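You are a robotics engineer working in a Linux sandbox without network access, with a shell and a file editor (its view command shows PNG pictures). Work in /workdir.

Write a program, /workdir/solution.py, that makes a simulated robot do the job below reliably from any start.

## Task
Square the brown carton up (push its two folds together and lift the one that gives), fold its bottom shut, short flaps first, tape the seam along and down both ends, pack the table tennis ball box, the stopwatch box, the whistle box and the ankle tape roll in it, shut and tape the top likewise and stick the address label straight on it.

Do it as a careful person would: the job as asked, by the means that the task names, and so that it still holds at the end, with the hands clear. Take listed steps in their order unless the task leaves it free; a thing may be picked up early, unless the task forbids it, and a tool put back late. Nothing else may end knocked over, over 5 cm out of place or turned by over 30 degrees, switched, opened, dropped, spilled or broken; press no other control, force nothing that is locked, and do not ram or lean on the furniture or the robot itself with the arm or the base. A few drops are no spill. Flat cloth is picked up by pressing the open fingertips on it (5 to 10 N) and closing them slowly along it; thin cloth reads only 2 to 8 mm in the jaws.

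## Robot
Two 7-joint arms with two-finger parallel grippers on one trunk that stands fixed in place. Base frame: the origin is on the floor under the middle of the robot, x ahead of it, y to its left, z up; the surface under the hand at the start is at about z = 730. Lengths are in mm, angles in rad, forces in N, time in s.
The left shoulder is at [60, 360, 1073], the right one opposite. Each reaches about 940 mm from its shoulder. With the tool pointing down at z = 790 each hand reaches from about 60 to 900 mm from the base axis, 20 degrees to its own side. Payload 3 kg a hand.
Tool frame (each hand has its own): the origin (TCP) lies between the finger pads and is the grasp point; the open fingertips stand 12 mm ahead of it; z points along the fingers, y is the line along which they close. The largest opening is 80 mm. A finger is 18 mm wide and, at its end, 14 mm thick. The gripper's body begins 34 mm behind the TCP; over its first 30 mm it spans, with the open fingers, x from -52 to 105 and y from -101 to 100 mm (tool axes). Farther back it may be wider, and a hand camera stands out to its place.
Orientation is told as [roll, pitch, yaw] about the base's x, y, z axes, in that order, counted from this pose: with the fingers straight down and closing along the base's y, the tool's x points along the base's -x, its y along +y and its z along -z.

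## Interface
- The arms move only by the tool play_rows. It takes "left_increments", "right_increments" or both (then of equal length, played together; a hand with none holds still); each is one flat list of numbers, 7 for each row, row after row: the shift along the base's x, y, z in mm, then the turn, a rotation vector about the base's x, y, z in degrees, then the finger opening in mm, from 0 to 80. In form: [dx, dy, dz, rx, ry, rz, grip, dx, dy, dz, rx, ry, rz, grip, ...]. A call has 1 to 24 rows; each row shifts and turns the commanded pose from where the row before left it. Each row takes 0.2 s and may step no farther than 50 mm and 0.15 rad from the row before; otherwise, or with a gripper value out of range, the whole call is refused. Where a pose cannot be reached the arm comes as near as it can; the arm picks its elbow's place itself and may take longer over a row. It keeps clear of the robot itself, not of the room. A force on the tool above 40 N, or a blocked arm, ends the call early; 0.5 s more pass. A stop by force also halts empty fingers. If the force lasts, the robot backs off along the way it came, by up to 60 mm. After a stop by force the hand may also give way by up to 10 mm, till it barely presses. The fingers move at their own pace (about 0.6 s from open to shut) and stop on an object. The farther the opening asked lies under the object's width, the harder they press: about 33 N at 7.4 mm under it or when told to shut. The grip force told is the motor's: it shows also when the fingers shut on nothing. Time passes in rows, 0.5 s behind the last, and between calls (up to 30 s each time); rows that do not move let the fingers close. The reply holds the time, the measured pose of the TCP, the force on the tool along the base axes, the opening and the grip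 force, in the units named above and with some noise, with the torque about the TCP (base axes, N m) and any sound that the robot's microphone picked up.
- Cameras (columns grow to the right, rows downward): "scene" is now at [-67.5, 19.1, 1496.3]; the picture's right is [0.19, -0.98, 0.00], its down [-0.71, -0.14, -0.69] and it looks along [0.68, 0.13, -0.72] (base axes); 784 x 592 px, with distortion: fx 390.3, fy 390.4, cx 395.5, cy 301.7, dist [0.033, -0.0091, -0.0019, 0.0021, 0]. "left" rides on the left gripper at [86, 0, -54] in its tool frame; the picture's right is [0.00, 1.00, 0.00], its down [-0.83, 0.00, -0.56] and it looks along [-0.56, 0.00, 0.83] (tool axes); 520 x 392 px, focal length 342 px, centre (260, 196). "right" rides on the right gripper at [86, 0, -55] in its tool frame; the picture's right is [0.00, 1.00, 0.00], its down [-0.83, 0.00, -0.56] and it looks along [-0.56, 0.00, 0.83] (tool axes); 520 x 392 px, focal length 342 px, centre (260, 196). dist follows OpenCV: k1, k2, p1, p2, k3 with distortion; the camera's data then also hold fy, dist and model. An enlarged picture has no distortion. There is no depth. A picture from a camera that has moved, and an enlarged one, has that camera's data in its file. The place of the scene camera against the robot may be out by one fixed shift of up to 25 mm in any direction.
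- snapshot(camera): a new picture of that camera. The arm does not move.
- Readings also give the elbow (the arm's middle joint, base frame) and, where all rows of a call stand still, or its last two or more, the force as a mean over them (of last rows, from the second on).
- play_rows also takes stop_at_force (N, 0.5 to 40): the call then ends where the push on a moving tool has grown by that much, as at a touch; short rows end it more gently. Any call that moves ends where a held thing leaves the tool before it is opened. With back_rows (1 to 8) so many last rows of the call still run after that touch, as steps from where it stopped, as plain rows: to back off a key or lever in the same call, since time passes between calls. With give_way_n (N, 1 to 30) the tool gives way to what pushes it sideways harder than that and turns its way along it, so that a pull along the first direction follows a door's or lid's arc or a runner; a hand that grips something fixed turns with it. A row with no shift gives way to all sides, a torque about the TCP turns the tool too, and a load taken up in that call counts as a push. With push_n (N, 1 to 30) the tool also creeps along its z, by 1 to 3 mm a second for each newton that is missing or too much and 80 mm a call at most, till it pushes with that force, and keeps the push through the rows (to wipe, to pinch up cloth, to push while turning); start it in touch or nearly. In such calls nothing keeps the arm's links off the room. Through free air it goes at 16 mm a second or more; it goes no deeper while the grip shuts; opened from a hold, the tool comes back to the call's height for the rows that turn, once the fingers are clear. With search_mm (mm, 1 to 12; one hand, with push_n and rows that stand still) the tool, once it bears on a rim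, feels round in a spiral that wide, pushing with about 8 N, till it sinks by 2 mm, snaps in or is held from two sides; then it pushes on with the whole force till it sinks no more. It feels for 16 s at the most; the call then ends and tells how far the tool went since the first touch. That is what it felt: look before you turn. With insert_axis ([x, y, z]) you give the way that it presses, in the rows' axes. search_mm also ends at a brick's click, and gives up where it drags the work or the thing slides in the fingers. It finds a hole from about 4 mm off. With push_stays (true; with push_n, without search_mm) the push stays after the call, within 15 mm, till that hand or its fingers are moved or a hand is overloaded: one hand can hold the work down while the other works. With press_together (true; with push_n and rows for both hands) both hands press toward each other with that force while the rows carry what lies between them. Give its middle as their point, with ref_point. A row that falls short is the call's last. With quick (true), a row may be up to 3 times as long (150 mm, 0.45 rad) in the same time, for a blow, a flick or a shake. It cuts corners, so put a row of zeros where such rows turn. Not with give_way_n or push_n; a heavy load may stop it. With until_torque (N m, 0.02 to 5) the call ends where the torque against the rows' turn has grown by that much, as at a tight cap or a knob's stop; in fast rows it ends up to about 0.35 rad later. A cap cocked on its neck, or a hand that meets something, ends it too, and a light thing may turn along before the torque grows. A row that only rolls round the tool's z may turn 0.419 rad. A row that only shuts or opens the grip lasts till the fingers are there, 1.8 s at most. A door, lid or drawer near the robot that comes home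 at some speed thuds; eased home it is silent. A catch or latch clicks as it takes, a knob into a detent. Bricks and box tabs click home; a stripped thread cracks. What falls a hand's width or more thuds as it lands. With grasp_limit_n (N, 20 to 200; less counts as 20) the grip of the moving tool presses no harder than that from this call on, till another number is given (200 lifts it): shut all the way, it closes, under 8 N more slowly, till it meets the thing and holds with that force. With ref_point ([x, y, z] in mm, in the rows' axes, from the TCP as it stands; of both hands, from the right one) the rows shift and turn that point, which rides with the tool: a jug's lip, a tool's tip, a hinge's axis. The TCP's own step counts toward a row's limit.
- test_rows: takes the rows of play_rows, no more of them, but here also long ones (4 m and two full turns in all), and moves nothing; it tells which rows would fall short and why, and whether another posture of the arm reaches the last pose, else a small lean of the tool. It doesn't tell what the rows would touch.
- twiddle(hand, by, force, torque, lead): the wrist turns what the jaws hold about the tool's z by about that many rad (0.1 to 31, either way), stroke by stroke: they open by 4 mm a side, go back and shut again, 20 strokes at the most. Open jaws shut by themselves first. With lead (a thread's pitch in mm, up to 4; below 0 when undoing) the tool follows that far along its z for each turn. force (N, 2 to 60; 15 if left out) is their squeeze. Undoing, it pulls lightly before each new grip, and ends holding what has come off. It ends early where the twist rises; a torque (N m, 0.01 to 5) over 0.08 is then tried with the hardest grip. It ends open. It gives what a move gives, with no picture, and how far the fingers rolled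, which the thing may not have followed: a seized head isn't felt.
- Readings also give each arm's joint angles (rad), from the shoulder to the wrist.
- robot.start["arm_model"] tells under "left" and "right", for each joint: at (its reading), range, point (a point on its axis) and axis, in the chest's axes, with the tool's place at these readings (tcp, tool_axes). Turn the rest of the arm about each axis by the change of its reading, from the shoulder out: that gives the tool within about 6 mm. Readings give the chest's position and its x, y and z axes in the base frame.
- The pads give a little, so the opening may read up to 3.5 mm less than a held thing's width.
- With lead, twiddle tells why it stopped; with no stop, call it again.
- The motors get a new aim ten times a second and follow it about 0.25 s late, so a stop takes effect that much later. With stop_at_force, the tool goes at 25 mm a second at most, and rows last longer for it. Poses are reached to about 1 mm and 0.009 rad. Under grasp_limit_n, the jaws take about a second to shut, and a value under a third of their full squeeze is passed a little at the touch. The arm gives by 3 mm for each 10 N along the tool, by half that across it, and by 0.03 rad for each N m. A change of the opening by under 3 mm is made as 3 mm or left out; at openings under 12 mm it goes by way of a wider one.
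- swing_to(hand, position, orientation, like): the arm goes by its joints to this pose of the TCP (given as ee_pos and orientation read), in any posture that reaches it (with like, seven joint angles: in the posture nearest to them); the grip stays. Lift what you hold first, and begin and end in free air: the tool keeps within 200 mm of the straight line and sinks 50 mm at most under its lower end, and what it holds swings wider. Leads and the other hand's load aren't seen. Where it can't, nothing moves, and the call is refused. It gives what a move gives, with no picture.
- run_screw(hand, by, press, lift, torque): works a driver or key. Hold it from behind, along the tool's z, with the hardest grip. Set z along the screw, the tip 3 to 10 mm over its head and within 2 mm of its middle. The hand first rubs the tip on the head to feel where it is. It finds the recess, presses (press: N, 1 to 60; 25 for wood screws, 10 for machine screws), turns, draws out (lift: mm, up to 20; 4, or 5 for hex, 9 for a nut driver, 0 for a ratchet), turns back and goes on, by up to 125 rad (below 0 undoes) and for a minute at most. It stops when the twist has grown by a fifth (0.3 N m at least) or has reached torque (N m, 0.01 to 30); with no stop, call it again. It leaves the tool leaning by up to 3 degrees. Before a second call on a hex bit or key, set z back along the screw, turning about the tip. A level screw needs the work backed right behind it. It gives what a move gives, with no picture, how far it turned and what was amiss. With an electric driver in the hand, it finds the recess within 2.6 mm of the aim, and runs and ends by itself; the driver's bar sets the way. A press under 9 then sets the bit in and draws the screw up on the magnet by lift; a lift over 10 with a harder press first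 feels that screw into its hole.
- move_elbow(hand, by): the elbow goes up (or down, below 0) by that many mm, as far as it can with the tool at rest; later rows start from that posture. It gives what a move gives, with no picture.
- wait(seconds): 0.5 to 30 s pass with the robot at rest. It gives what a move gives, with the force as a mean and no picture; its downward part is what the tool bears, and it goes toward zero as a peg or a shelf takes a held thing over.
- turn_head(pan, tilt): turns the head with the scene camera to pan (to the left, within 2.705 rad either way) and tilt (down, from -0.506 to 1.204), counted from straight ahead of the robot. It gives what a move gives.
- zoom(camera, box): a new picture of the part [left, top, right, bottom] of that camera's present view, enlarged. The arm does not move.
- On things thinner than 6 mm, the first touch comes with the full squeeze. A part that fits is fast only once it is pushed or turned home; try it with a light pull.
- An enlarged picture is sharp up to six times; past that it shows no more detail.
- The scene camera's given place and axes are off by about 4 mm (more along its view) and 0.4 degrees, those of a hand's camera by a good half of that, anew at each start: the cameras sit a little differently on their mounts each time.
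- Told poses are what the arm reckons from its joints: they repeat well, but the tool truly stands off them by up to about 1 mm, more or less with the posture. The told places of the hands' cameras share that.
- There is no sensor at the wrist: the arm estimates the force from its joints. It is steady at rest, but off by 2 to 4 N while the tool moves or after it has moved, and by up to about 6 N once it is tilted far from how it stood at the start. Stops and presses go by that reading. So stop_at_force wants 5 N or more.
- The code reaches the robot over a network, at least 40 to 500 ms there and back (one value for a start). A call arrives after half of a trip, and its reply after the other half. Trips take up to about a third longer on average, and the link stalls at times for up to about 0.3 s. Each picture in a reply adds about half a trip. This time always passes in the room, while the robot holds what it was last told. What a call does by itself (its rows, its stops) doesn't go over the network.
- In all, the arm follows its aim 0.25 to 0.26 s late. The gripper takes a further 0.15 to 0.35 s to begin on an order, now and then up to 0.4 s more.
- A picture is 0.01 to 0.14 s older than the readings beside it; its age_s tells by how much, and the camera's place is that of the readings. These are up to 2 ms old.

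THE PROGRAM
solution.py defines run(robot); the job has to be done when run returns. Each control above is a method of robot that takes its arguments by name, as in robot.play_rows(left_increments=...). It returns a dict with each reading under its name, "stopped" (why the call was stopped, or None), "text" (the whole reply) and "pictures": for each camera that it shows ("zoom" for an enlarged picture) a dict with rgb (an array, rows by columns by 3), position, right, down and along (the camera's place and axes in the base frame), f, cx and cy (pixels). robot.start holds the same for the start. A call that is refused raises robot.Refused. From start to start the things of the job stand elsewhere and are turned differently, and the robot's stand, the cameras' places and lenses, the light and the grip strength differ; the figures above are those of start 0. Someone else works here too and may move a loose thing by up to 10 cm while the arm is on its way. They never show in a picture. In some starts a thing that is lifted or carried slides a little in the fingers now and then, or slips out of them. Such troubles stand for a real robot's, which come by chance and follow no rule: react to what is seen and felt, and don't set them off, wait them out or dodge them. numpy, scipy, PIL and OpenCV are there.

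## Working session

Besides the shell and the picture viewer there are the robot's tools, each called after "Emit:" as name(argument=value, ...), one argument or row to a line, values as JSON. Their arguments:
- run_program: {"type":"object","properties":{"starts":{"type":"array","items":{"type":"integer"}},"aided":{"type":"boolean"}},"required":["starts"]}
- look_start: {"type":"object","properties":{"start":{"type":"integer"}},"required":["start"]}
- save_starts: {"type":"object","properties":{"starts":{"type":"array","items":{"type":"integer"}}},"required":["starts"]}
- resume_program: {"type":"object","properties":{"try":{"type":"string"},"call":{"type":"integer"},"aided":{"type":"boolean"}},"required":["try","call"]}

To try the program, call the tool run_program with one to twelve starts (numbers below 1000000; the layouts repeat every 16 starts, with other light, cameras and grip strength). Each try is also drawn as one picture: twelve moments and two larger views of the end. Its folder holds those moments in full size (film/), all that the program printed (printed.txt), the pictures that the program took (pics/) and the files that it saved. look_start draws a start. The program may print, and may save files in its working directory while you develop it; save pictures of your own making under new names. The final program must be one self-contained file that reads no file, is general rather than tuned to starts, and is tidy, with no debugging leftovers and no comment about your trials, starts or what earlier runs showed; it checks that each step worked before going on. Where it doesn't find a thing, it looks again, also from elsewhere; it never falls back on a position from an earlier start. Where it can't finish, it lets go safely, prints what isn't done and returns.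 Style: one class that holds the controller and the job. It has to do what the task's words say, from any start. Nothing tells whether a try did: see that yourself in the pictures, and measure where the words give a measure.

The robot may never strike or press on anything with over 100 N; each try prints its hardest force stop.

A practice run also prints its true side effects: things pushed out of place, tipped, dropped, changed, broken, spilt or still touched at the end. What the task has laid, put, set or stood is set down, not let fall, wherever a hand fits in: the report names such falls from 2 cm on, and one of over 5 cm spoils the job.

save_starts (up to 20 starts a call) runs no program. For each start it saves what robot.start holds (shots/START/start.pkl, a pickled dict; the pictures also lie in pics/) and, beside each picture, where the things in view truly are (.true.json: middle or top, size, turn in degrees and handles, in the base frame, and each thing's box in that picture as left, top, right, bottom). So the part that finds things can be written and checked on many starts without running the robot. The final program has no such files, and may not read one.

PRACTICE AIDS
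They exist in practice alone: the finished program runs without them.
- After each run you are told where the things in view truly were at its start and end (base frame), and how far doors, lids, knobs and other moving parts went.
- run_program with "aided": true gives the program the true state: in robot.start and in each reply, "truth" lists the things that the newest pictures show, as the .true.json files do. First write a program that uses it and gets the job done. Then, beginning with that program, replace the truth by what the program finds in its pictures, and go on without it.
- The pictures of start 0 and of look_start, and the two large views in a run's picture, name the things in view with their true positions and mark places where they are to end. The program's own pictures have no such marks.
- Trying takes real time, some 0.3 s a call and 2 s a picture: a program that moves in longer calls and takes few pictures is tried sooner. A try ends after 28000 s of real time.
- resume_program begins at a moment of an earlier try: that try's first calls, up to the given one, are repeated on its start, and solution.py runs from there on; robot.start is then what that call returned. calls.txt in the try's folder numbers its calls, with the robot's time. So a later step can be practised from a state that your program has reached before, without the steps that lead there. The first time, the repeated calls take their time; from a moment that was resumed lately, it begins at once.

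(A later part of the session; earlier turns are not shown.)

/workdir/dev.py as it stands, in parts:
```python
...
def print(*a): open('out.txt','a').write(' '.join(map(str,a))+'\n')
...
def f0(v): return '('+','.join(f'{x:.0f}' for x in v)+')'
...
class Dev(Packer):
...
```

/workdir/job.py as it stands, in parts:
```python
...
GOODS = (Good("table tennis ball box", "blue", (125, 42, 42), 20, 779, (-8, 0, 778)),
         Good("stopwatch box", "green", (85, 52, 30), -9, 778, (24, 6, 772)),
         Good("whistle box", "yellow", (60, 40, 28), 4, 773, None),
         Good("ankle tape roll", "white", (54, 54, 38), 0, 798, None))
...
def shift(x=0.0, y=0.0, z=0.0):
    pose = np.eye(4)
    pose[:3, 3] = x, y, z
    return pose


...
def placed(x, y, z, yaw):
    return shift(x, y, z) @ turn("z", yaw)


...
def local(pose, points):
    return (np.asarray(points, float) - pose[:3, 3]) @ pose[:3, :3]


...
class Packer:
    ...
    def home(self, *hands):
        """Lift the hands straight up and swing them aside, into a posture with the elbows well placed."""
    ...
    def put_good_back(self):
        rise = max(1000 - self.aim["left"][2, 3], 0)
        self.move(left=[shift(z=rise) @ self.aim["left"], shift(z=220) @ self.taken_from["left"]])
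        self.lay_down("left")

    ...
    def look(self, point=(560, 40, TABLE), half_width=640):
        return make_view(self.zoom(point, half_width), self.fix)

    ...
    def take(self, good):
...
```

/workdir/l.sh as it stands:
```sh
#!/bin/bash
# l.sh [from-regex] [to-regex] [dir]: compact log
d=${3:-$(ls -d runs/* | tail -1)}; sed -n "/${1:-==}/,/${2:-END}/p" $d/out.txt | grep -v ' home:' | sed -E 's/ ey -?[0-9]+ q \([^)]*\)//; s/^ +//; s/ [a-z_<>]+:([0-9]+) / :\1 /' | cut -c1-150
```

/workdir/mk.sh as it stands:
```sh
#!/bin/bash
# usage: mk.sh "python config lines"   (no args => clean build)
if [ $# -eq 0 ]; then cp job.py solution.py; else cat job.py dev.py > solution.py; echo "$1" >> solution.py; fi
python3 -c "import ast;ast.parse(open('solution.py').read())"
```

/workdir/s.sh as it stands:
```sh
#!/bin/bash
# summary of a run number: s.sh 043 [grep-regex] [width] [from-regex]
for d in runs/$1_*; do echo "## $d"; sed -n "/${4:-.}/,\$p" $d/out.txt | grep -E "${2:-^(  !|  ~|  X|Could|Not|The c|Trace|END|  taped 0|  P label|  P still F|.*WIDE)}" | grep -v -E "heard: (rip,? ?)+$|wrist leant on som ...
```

```bash
cd /workdir && ./s.sh 064; ./l.sh "P address" END
```

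```text
## runs/064_start25
! c129 heard: snap
~ c161 stopwatch box moved (4,0,0) t 0
! c161 heard: thud | stopped in row 5 (left hand): the held thing left the tool; cp is now the measured one
X move:477 < move:1332 < take:1106 < tl:1442 < lay_label:1217
Could not lay the label on: stopped in row 5 (left hand): the held thing left the tool; the commanded pose is now the measured one
END t369.1 real437
P address label (716,199,1) s0.85 err (0.3,1.7,0.5) z804.0 t0
P table tennis ball box (618,256,89) s0.74 err (-1.8,-0.2,0.2) z740.0 t0
P stopwatch box (536,212,89) s0.67 err (-0.8,-0.7,0.1) z740.0 t0
P whistle box (543,322,89) s0.70 err (-1.3,-0.7,-0.3) z740.0 t0
P ankle tape roll (469,293,0) s0.73 err (-1.3,-0.4,-89.0) z740.0 t0
PLAN (585,-44,21) front 406.0 room ['(16,47)', '(77,86)', '(68,82)', '(39,61)', '(93,73)', '(89,64)', '(38,31)']
== square the carton up c30 t44.1 real46
PLAN (558,-74,-90) front 406.0 room ['(12,11)', '(17,54)']
P flat carton (582,-90,-70) s0.49 err (0.6,1.2,0.5)
L :783 c33 (564,16,765) e (0.6,0.1,0.1) F (1,1,0) w 0.0 
R :783 c33 (601,-196,766) e (0.8,1.0,0.5) F (-2,-0,-1) w 0.0 
L :784 c34 (565,17,752) e (1.3,0.6,4.5) F (-3,4,10) w 0.0 
R :784 c34 (602,-196,755) e (1.1,0.8,6.7) F (-5,-2,15) w 0.0 
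L :785 c35 (580,32,753) e (3.3,-0.6,4.7) F (2,-2,7) w 0.0 
R :785 c35 (544,-181,755) e (4.5,-0.3,6.8) F (6,-6,13) w 0.0 
L :786 c36 (577,32,900) e (0.4,-0.0,-0.2) F (1,2,-0) w 0.0 
R :786 c36 (540,-180,900) e (0.1,0.3,-0.4) F (0,0,-2) w 0.0 
P flat carton (560,-74,-90) s0.47 err (0.5,0.0,0.1)
PLAN (585,-46,0) front 406.0 room ['(74,100)', '(23,40)', '(32,72)', '(31,52)']
L :825 c43 (541,131,759) e (1.2,-0.6,0.7) F (0,-0,-0) w 25.9 
R :825 c43 (540,-280,763) e (-0.3,0.0,-1.8) F (-1,-1,0) w 25.9 
L :825 c44 (541,124,743) e (1.3,10.7,-1.2) F (1,25,0) w 25.9 
R :825 c44 (542,-273,770) e (1.3,-10.2,-0.4) F (0,-23,0) w 25.9 
L :825 c45 (541,100,755) e (1.6,4.7,-1.0) F (1,10,-2) w 25.9 
R :825 c45 (542,-251,858) e (1.7,-5.0,2.2) F (-1,-11,9) w 25.9 
L :825 c46 (541,91,773) e (1.5,3.8,0.1) F (0,11,-1) w 25.9 
R :825 c46 (542,-241,871) e (1.7,-3.3,2.4) F (-0,-8,8) w 25.9 
L :825 c49 (542,82,794) e (1.8,5.4,1.0) F (0,12,-1) w 25.9 
R :825 c49 (542,-230,880) e (1.5,-3.6,1.8) F (-1,-7,8) w 25.9 
L :825 c50 (542,72,810) e (2.0,5.4,1.4) F (0,12,1) w 25.9 
R :825 c50 (542,-219,888) e (1.5,-3.0,1.7) F (-1,-5,11) w 25.9 
L :825 c51 (542,51,845) e (2.2,6.3,2.2) F (1,10,4) w 25.9 
R :825 c51 (542,-196,892) e (1.3,-2.0,2.3) F (-1,-6,11) w 25.9 
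L :825 c52 (542,20,890) e (2.0,7.2,-0.8) F (0,14,-2) w 25.9 
R :825 c52 (542,-167,883) e (1.9,-7.2,-1.9) F (-1,-15,1) w 25.9 
L :825 c53 (579,48,881) e (2.4,7.4,-0.2) F (0,13,1) w 25.9 
R :825 c53 (580,-138,880) e (2.0,-7.3,-1.3) F (-2,-15,6) w 25.9 
L :833 c55 (576,130,909) e (0.3,0.1,0.5) F (1,-1,-1) w 25.9 
R :833 c55 (581,-221,907) e (-0.1,-0.5,-1.3) F (-0,-3,-1) w 25.9 
L :834 c56 (576,145,1059) e (0.2,0.6,0.4) F (1,-0,-1) w 25.9 
R :834 c56 (582,-236,1058) e (0.3,-0.6,-0.9) F (0,-1,-0) w 25.9 
P carton c59 s0.48 (587,-49,55) err (-0.3,0.2,0.8) shear -9.6/-10.2 [0, 0, 0, 0] 
T (588,-49,908,54) t 90
== set the carton straight for its bottom c60 t114.4 real135
P carton c61 s0.48 (587,-49,55) err (-0.4,0.3,0.7) shear -9.7/-10.2 [0, 0, 0, 0] 
T (588,-49,908,54) t 90
L :854 c62 (554,43,1011) e (0.4,-0.9,1.4) F (0,1,0) w 36.0 
R :854 c62 (620,-141,1011) e (-0.6,0.1,1.0) F (0,-0,1) w 36.0 
L :855 c63 (554,44,981) e (0.6,-0.2,0.6) F (2,0,1) w 36.0 
R :855 c63 (620,-141,981) e (-0.1,-0.1,0.9) F (-2,1,-0) w 36.0 
L :856 c64 (554,44,981) e (0.4,-0.3,0.6) F (2,0,1) w 3.2 
R :856 c64 (620,-141,980) e (0.1,-0.3,0.5) F (-2,1,-1) w 3.2 
L :859 c65 (616,54,981) e (0.5,-0.5,0.8) F (-1,1,2) w 3.2 
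R :859 c65 (554,-143,981) e (-0.4,-0.4,0.6) F (1,0,1) w 3.2 
L :861 c66 (616,54,981) e (0.4,-0.6,0.8) F (0,-1,1) w 24.5 
R :861 c66 (554,-143,980) e (-0.4,-0.5,0.5) F (0,1,0) w 24.5 
L :862 c67 (616,54,1051) e (0.4,-0.4,0.8) F (1,0,-0) w 24.5 
R :862 c67 (555,-143,1051) e (-0.1,-0.5,0.6) F (0,1,-1) w 24.5 
P carton c70 s0.49 (585,-45,21) err (-0.3,-0.7,0.0) shear -4.3/-4.0 [0, 0, 0, 0] 
T (586,-44,908,21) t 90
== fold the short bottom flaps c71 t142.2 real168
P carton c72 s0.48 (585,-45,21) err (-0.5,-0.6,0.0) shear -4.3/-4.0 [0, 0, 0, 0] 
T (586,-44,908,21) t 90
R :879 c73 (486,-90,1011) e (0.7,0.6,-0.8) F (-2,0,1) w 0.0 
R :880 c75 (549,-65,886) e (1.0,0.7,0.6) F (-1,1,3) w 0.0 
R :883 c76 (579,-54,1051) e (0.4,0.7,-0.5) F (-2,-1,-3) w 0.0 
R :885 c77 (579,-144,1072) e (0.7,0.6,-0.3) F (-2,1,-1) w 0.0 
P carton c78 s0.47 (585,-44,23) err (-0.3,0.1,0.5) shear -0.2/-0.6 [64, 0, 0, 0] 
T (586,-44,908,22) t 90 rbf=64
R :879 c79 (690,-7,1012) e (0.7,0.6,0.2) F (-2,1,0) w 0.0 
R :880 c81 (627,-33,886) e (0.8,0.4,0.8) F (0,0,3) w 0.0 
R :883 c82 (597,-46,1051) e (0.4,-0.2,-0.8) F (-2,-1,0) w 0.0 
R :885 c83 (597,-136,1072) e (0.4,0.0,-0.2) F (-0,1,0) w 0.0 
P carton c84 s0.48 (587,-44,22) err (-0.1,-0.7,0.2) shear 1.2/0.5 [64, 64, 0, 0] 
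T (587,-43,908,22) t 90 lbf=64 rbf=64
== fold the long bottom flaps c85 t177.6 real207
P carton c86 s0.48 (587,-44,22) err (-0.6,-0.9,0.0) shear 0.0/0.5 [64, 64, -2, 0] 
T (587,-43,908,22) t 90 lbf=64 rbf=64
R :911 c87 (592,-54,992) e (0.7,-0.1,-0.3) F (0,-0,-0) w 79.6 
R :912 c88 (592,-53,923) e (0.7,0.7,0.7) F (-1,-0,2) w 79.6 
L :913 c90 (433,-20,995) e (0.3,-0.4,0.9) F (-0,1,-0) w 79.6 
L :914 c91 (456,-78,963) e (0.2,-1.6,3.3) F (1,-1,8) w 79.9 
R :915 c92 (672,-146,1082) e (1.0,-0.1,-0.1) F (-1,1,1) w 51.8 
L :916 c93 (464,-95,913) e (0.5,-1.0,2.9) F (-0,1,6) w 79.9 
L :918 c94 (448,-58,1048) e (0.5,-0.9,0.2) F (1,0,-2) w 79.6 
P carton c97 s0.43 (587,-45,22) err (-0.9,-1.1,-0.4) shear 0.0/1.2 [64, 64, 42, 0] 
T (587,-44,908,22) t 90 fbf=44 rbf=85
R :923 c98 (617,-120,1010) e (0.2,1.0,0.0) F (-0,2,-2) w 0.0 
R :924 c99 (588,-44,926) e (0.6,1.9,0.6) F (-0,3,3) w 0.0 
R :926 c100 (602,-83,1062) e (-0.3,0.3,-1.4) F (-2,2,1) w 0.0 
P carton c102 s0.48 (587,-47,22) err (-0.3,0.2,-0.2) shear 0.0/0.6 [64, 64, 42, 44] 
T (587,-48,908,22) t 90 bbf=44 fbf=42 rbf=87
== tape the bottom c103 t222.9 real253
P tape gun (526,-416,-4) s0.74 err (-1.6,-0.4,0.3)
R :938 c106 (450,-330,1080) e (-0.1,0.4,0.0) F (0,0,-1) w 46.1 
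R :942 c109 (582,-419,769) e (0.4,0.0,0.0) F (-0,-0,0) w 46.1 
R :943 c110 (581,-420,769) e (0.0,-0.4,-0.1) F (-2,0,-0) w 22.0 
R :948 c111 (582,-419,839) e (0.5,0.3,0.0) F (-1,-1,-6) w 22.0 Tq[-0.13, 0.15, -0.07]
P carton c113 s0.48 (587,-48,22) err (-0.4,0.0,-0.2) shear 0.0/0.6 [64, 64, 42, 44] 
T (587,-48,908,22) t 90 bbf=44 fbf=42 rbf=87
L :961 c114 (533,-71,993) e (0.5,-0.4,-0.5) F (-0,-0,0) w 79.6 
L :962 c115 (533,-73,928) e (1.1,-1.6,7.9) F (2,2,17) w 32.4 
R :989 c116 (723,8,1130) e (-0.1,0.3,0.3) F (-3,0,-4) w 22.0 Tq[0.02, 0.08, -0.27]
R :990 c117 (721,6,1048) e (-0.0,-0.1,0.6) F (-1,1,-2) w 22.0 Tq[-0.19, 0.16, -0.15]
R :975 c118 (713,4,1048) e (0.4,0.5,0.8) F (-0,0,-4) w 22.0 Tq[0.17, -0.2, -0.22]
! c119 heard: rip
R :975 c119 (712,3,1048) e (1.1,0.9,0.7) F (2,1,-5) w 22.0 Tq[0.44, -0.49, -0.13]
! c120 heard: rip, rip, rip
R :992 c120 (635,-28,1109) e (-0.5,0.1,2.9) F (-0,1,3) w 22.0 Tq[0.18, 0.18, -0.11]
! c121 heard: rip
L :993 c124 (566,4,938) e (0.1,-1.0,-0.6) F (0,-1,-0) w 70.2 
L :994 c125 (566,3,928) e (0.7,-1.8,9.6) F (-4,0,23) w 70.2 
! c126 heard: rip, rip, rip
R :995 c126 (509,-79,1109) e (-1.2,-0.9,3.1) F (-0,1,4) w 22.0 Tq[0.23, 0.05, -0.09]
! c127 heard: rip, rip, rip
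! c128 heard: rip
R :997 c128 (330,-151,971) e (-4.8,-2.3,-1.1) F (-11,-6,-1) w 22.3 Tq[-0.67, 1.2, 0.17]
! c129 heard: snap
R :999 c129 (394,-125,1030) e (-2.2,-1.3,-0.2) F (-6,-3,-3) w 22.3 Tq[-0.36, 0.64, -0.29]
R :1000 c130 (420,-114,1140) e (-1.6,-0.8,-0.7) F (-2,-1,-4) w 22.0 Tq[-0.08, 0.24, -0.34]
R :573 c131 (449,-332,1079) e (-1.2,-1.6,-1.1) F (-0,0,-3) w 22.0 Tq[-0.17, 0.37, -0.1]
R :559 c133 (581,-420,800) e (-0.2,-0.5,0.7) F (-1,-2,-5) w 22.0 Tq[0.02, 0.36, -0.03]
R :560 c134 (581,-419,770) e (0.0,-0.1,0.6) F (-2,0,-5) w 22.0 Tq[-0.31, -0.06, -0.03]
R :561 c135 (581,-419,768) e (-0.4,0.0,-0.5) F (-2,-1,-2) w 46.1 Tq[-0.06, 0.04, -0.06]
R :563 c136 (581,-419,839) e (-0.3,0.0,0.3) F (-1,-1,-1) w 46.1 
L :1002 c138 (532,89,1042) e (0.8,-1.1,-1.0) F (0,0,-2) w 70.2 
P carton c142 s0.46 (589,-48,22) err (2.0,-0.6,0.7) shear 0.0/-2.0 [90, 90, 90, 90] 
T (587,-48,908,21) t 90
L :1009 c146 (674,-16,954) e (0.8,-0.7,0.7) F (0,1,1) w 70.2 
taped 1.0
taped 1.0
taped 1.0
== lay the label on c150 t341.7 real413
P carton c151 s0.45 (589,-49,22) err (2.0,-0.8,0.6) shear 0.0/-2.0 [90, 90, 90, 90] 
T (587,-48,908,21) t 90
P stopwatch box (536,212,89) s0.68 err (-0.9,-0.7,0.1) z740.0 t0
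L :1076 c156 (536,182,799) e (-0.1,0.1,0.1) F (1,1,1) w 70.2 
P still True 0.63 0.63
L :1077 c158 (536,183,767) e (0.5,1.0,-0.2) F (0,0,0) w 70.2 
L :1078 c159 (536,183,767) e (0.4,0.9,-0.2) F (0,0,1) w 51.8 
L :1105 c160 (537,183,812) e (1.0,1.1,-0.3) F (1,-0,-1) w 51.8 
~ c161 stopwatch box moved (4,0,0) t 0
! c161 heard: thud | stopped in row 5 (left hand): the held thing left the tool; cp is now the measured one
L :1106 c161 (536,183,957) e (0.0,0.0,0.0) F (0,0,1) w 43.2 
X :477 < move:1332 < take:1106 < tl:1442 < lay_label:1217
T (584,-49,908,21) t 90
Could not lay the label on: stopped in row 5 (left hand): the held thing left the tool; the commanded pose is now the measured one
R :585 c163 (451,-330,1080) e (0.6,-0.1,-0.1) F (-2,-1,-2) w 46.1 
L :585 c164 (536,183,958) e (0.0,-0.1,0.1) F (0,1,1) w 20.2 
STOP
END t369.1 real437
```

```bash
cd /workdir && cat > exp_label.txt <<'EOF'
FAILS=1;ONLY=('look','label')
_mv=Dev.move
def mv(s,left=None,right=None,**k):
    r=_mv(s,left,right,**k)
    if sys._getframe(1).f_code.co_name=='lay_label': s.look(s.carton[:3,3],200);t=s.robot.now.get('address label');print('  LAB',t and f0(local(s.carton,t['centre'])),t and t['tilt'])
    return r
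_tl=Dev.take_label
def tl(d):
    d.take(GOODS[1]);d.taken_from['left']=shift(-90,200,-10)@d.taken_from['left'];d.put_good_back();d.home()
    _tl(d);Dev.move=mv
Dev.take_label=tl
def fc(d,*a,**k): d.carton=placed(585,-100,737,21)
Dev.find_carton=fc
EOF
./mk.sh "$(cat exp_label.txt)"
```

```text
(no output)
```

Emit:
run_program(
  starts=[25],
  aided=true,
)

```text
start 25: the program ran to its end; ended at 165 s after 90 calls; force stops 0; side effects: none; picture: runs/065_start25/film.png
truly, at the start (base frame, mm): brown carton middle [555.0, -15.0, 732.0], turned -71.0 degrees; table tennis ball box middle [618.0, 254.0, 761.0], turned -91.0 degrees; brown carton inside top [513.0, -30.0, 813.0], turned -71.0 degrees; stopwatch box middle [537.0, 211.0, 755.0], turned -91.0 degrees; whistle box middle [544.0, 321.0, 754.0], turned -91.0 degrees; ankle tape roll middle [469.0, 292.0, 759.0], turned -91.0 degrees; address label middle [716.0, 197.0, 805.0], turned -89.0 degrees; brown carton back wall middle [608.0, -166.0, 741.0], turned to 178.0 degrees (shut 90.0, open 0.0); brown carton back bottom flap middle [522.0, -196.0, 741.0], turned to 0.0 degrees (shut 90.0, open 0.0); gear board middle [543.0, 256.0, 735.0], turned -91.0 degrees; brown carton left wall middle [545.0, 14.0, 738.0], turned to 2.0 degrees (shut 90.0, open 0.0); brown carton back top flap middle [694.0, -135.0, 741.0], turned to 0.0 degrees (shut 90.0, open 0.0); brown carton front bottom flap middle [469.0, -45.0, 732.0], turned to 0.0 degrees (shut 90.0, open 0.0); brown carton left bottom flap middle [463.0, -15.0, 738.0], turned to 0.0 degrees (shut 90.0, open 0.0); brown carton front top flap middle [641.0, 16.0, 732.0], turned to 0.0 degrees (shut 90.0, open 0.0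); brown carton left top flap middle [628.0, 43.0, 738.0], turned to 0.0 degrees (shut 90.0, open 0.0)
truly, at the end (base frame, mm): brown carton middle [553.0, -18.0, 732.0], turned -71.0 degrees; table tennis ball box middle [614.0, 253.0, 761.0], turned -87.0 degrees; brown carton inside top [511.0, -32.0, 813.0], turned -71.0 degrees; stopwatch box middle [448.0, 411.0, 745.0], turned -91.0 degrees; whistle box middle [544.0, 321.0, 754.0], turned -91.0 degrees; ankle tape roll middle [469.0, 292.0, 759.0], turned -91.0 degrees; address label middle [568.0, -71.0, 743.0], turned -69.0 degrees; gear board middle [543.0, 256.0, 735.0], turned -91.0 degrees; brown carton back bottom flap middle [520.0, -199.0, 741.0], turned to 0.4 degrees (shut 90.0, open 0.0); brown carton right bottom flap middle [533.0, -226.0, 734.0], turned to -0.1 degrees (shut 90.0, open 0.0); red tape gun middle [622.0, -405.0, 769.0], turned -4.0 degrees; tape gun board middle [628.0, -411.0, 735.0], turned -94.0 degrees; brown carton back wall middle [606.0, -168.0, 741.0], turned to 178.0 degrees (shut 90.0, open 0.0); blue plug middle [713.0, 404.0, 737.0], turned 90.0 degrees; brown carton front bottom flap middle [467.0, -48.0, 732.0], turned to 0.0 degrees (shut 90.0, open 0.0); blue plug middle [713.0, 436.0, 737.0], turned 90.0 degrees
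truly, parts that move: brown carton back wall turns from 90 (shut) to 0 (open) degrees: 178 at the start, 178 to 178 on the way, 178 at the end; brown carton back bottom flap turns from 90 (shut) to 0 (open) degrees: 0 at the start, 0 to 1.1 on the way, 0.4 at the end; brown carton left wall turns from 90 (shut) to 0 (open) degrees: 2 at the start, 2 to 2 on the way, 2 at the end; brown carton back top flap turns from 90 (shut) to 0 (open) degrees: 0 at the start, 0 to 0 on the way, 0 at the end; brown carton front bottom flap turns from 90 (shut) to 0 (open) degrees: 0 at the start, 0 to 0.1 on the way, 0 at the end; brown carton left bottom flap turns from 90 (shut) to 0 (open) degrees: 0 at the start, 0 to 0.3 on the way, 0.3 at the end; brown carton front top flap turns from 90 (shut) to 0 (open) degrees: 0 at the start, 0 to 0.4 on the way, 0.4 at the end; brown carton left top flap turns from 90 (shut) to 0 (open) degrees: 0 at the start, 0 to 0 on the way, 0 at the end
```

```bash
cd /workdir && ./s.sh 065; ./l.sh "L take_label" END | head -50
```

```text
## runs/065_start25
! c43 stopped in row 7 (left hand): changed by as much as was asked; cp now lies on the row's line, as far along as the tool got
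~ c53 table tennis ball box moved (6,-1,7) t 25
~ c54 table tennis ball box moved (-10,0,-7) t 0
~ c54 address label moved (1,0,23) t 39
P label 0.82 (-5.0,33.2,-0.2)
The carton is packed, taped and labelled.
END t164.6 real184
L :1203 c52 (624,191,863) e (-0.6,-0.1,0.0) F (1,0,-0) w 24.1 
~ c53 table tennis ball box moved (6,-1,7) t 25
L :1204 c53 (658,192,808) e (-0.2,-0.0,2.6) F (0,1,7) w 23.4 
~ c54 table tennis ball box moved (-10,0,-7) t 0
~ c54 address label moved (1,0,23) t 39
L :1206 c54 (670,192,829) e (1.3,-0.2,5.4) F (5,0,10) w 0.4 
L :1209 c55 (696,193,932) e (-1.0,-0.6,-0.1) F (1,0,-1) w 0.4 
L :1210 c56 (674,171,983) e (-1.5,0.7,0.3) F (1,-1,1) w 0.4 
L :1437 c58 (559,-74,842) e (-1.9,-0.6,0.1) F (1,-0,1) w 0.4 
LAB (17,36,55) 60
L :1437 c60 (527,-88,776) e (-0.4,-1.0,2.5) F (3,2,7) w 0.4 
LAB (2,35,21) 2
R :1437 c62 (660,-48,780) e (0.1,-1.5,0.0) F (-0,1,0) w 79.9 
LAB (1,35,21) 1
R :1437 c64 (650,-31,758) e (0.5,-0.2,3.9) F (-5,1,8) w 79.9 
LAB (1,35,21) 0
L :1437 c66 (533,-85,779) e (-1.0,-0.5,0.5) F (0,0,2) w 15.5 
LAB (2,35,21) 0
L :1437 c68 (477,-106,787) e (-1.5,-0.2,0.4) F (1,0,-0) w 15.5 
LAB (-5,35,11) 0
R :1437 c70 (708,-157,848) e (0.4,-0.5,-0.3) F (-1,1,1) w 79.9 
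LAB (-6,34,6) 0
R :1437 c72 (708,-157,1050) e (0.3,-0.5,-0.4) F (1,-1,0) w 79.9 
L :1437 c74 (478,-106,856) e (-1.0,-0.6,-0.1) F (1,-0,-0) w 15.5 
LAB (-6,34,6) 0
== press the label down c76 t139.1 real161
L :1437 c78 (570,-66,814) e (-1.3,-1.5,0.9) F (-0,-0,0) w 0.4 
L :1437 c79 (606,-52,763) e (-0.4,-1.0,0.1) F (0,-1,1) w 0.4 
L :1437 c80 (606,-53,756) e (-0.5,-1.7,5.7) F (-2,0,11) w 0.4 
L :1437 c81 (606,-51,774) e (-0.8,-0.1,0.6) F (1,1,-0) w 0.4 
L :1437 c82 (570,-66,764) e (-1.4,-1.1,0.7) F (0,0,1) w 0.4 
L :1437 c83 (572,-66,756) e (0.3,-1.2,5.7) F (-2,2,11) w 0.4 
L :1437 c84 (571,-65,773) e (-0.8,-0.5,-0.1) F (2,0,-0) w 0.4 
L :1437 c85 (535,-79,764) e (-0.7,-0.7,1.2) F (1,1,0) w 0.4 
L :1437 c86 (535,-79,756) e (-0.7,-0.7,5.9) F (-3,4,11) w 0.4 
L :1437 c87 (536,-79,773) e (-0.4,-0.5,0.4) F (1,1,-1) w 0.4 
L :1437 c88 (535,-79,1051) e (-0.5,-0.8,1.0) F (0,1,-0) w 0.4 
P label 0.82 (-5.0,33.2,-0.2)
T (580,-93,779,109) t 0 addr(25,4,742)y-88t0
The carton is packed, taped and labelled.
END t164.6 real184
```

```bash
cd /workdir && ./mk.sh "FAILS=4"
```

```text
(no output)
```

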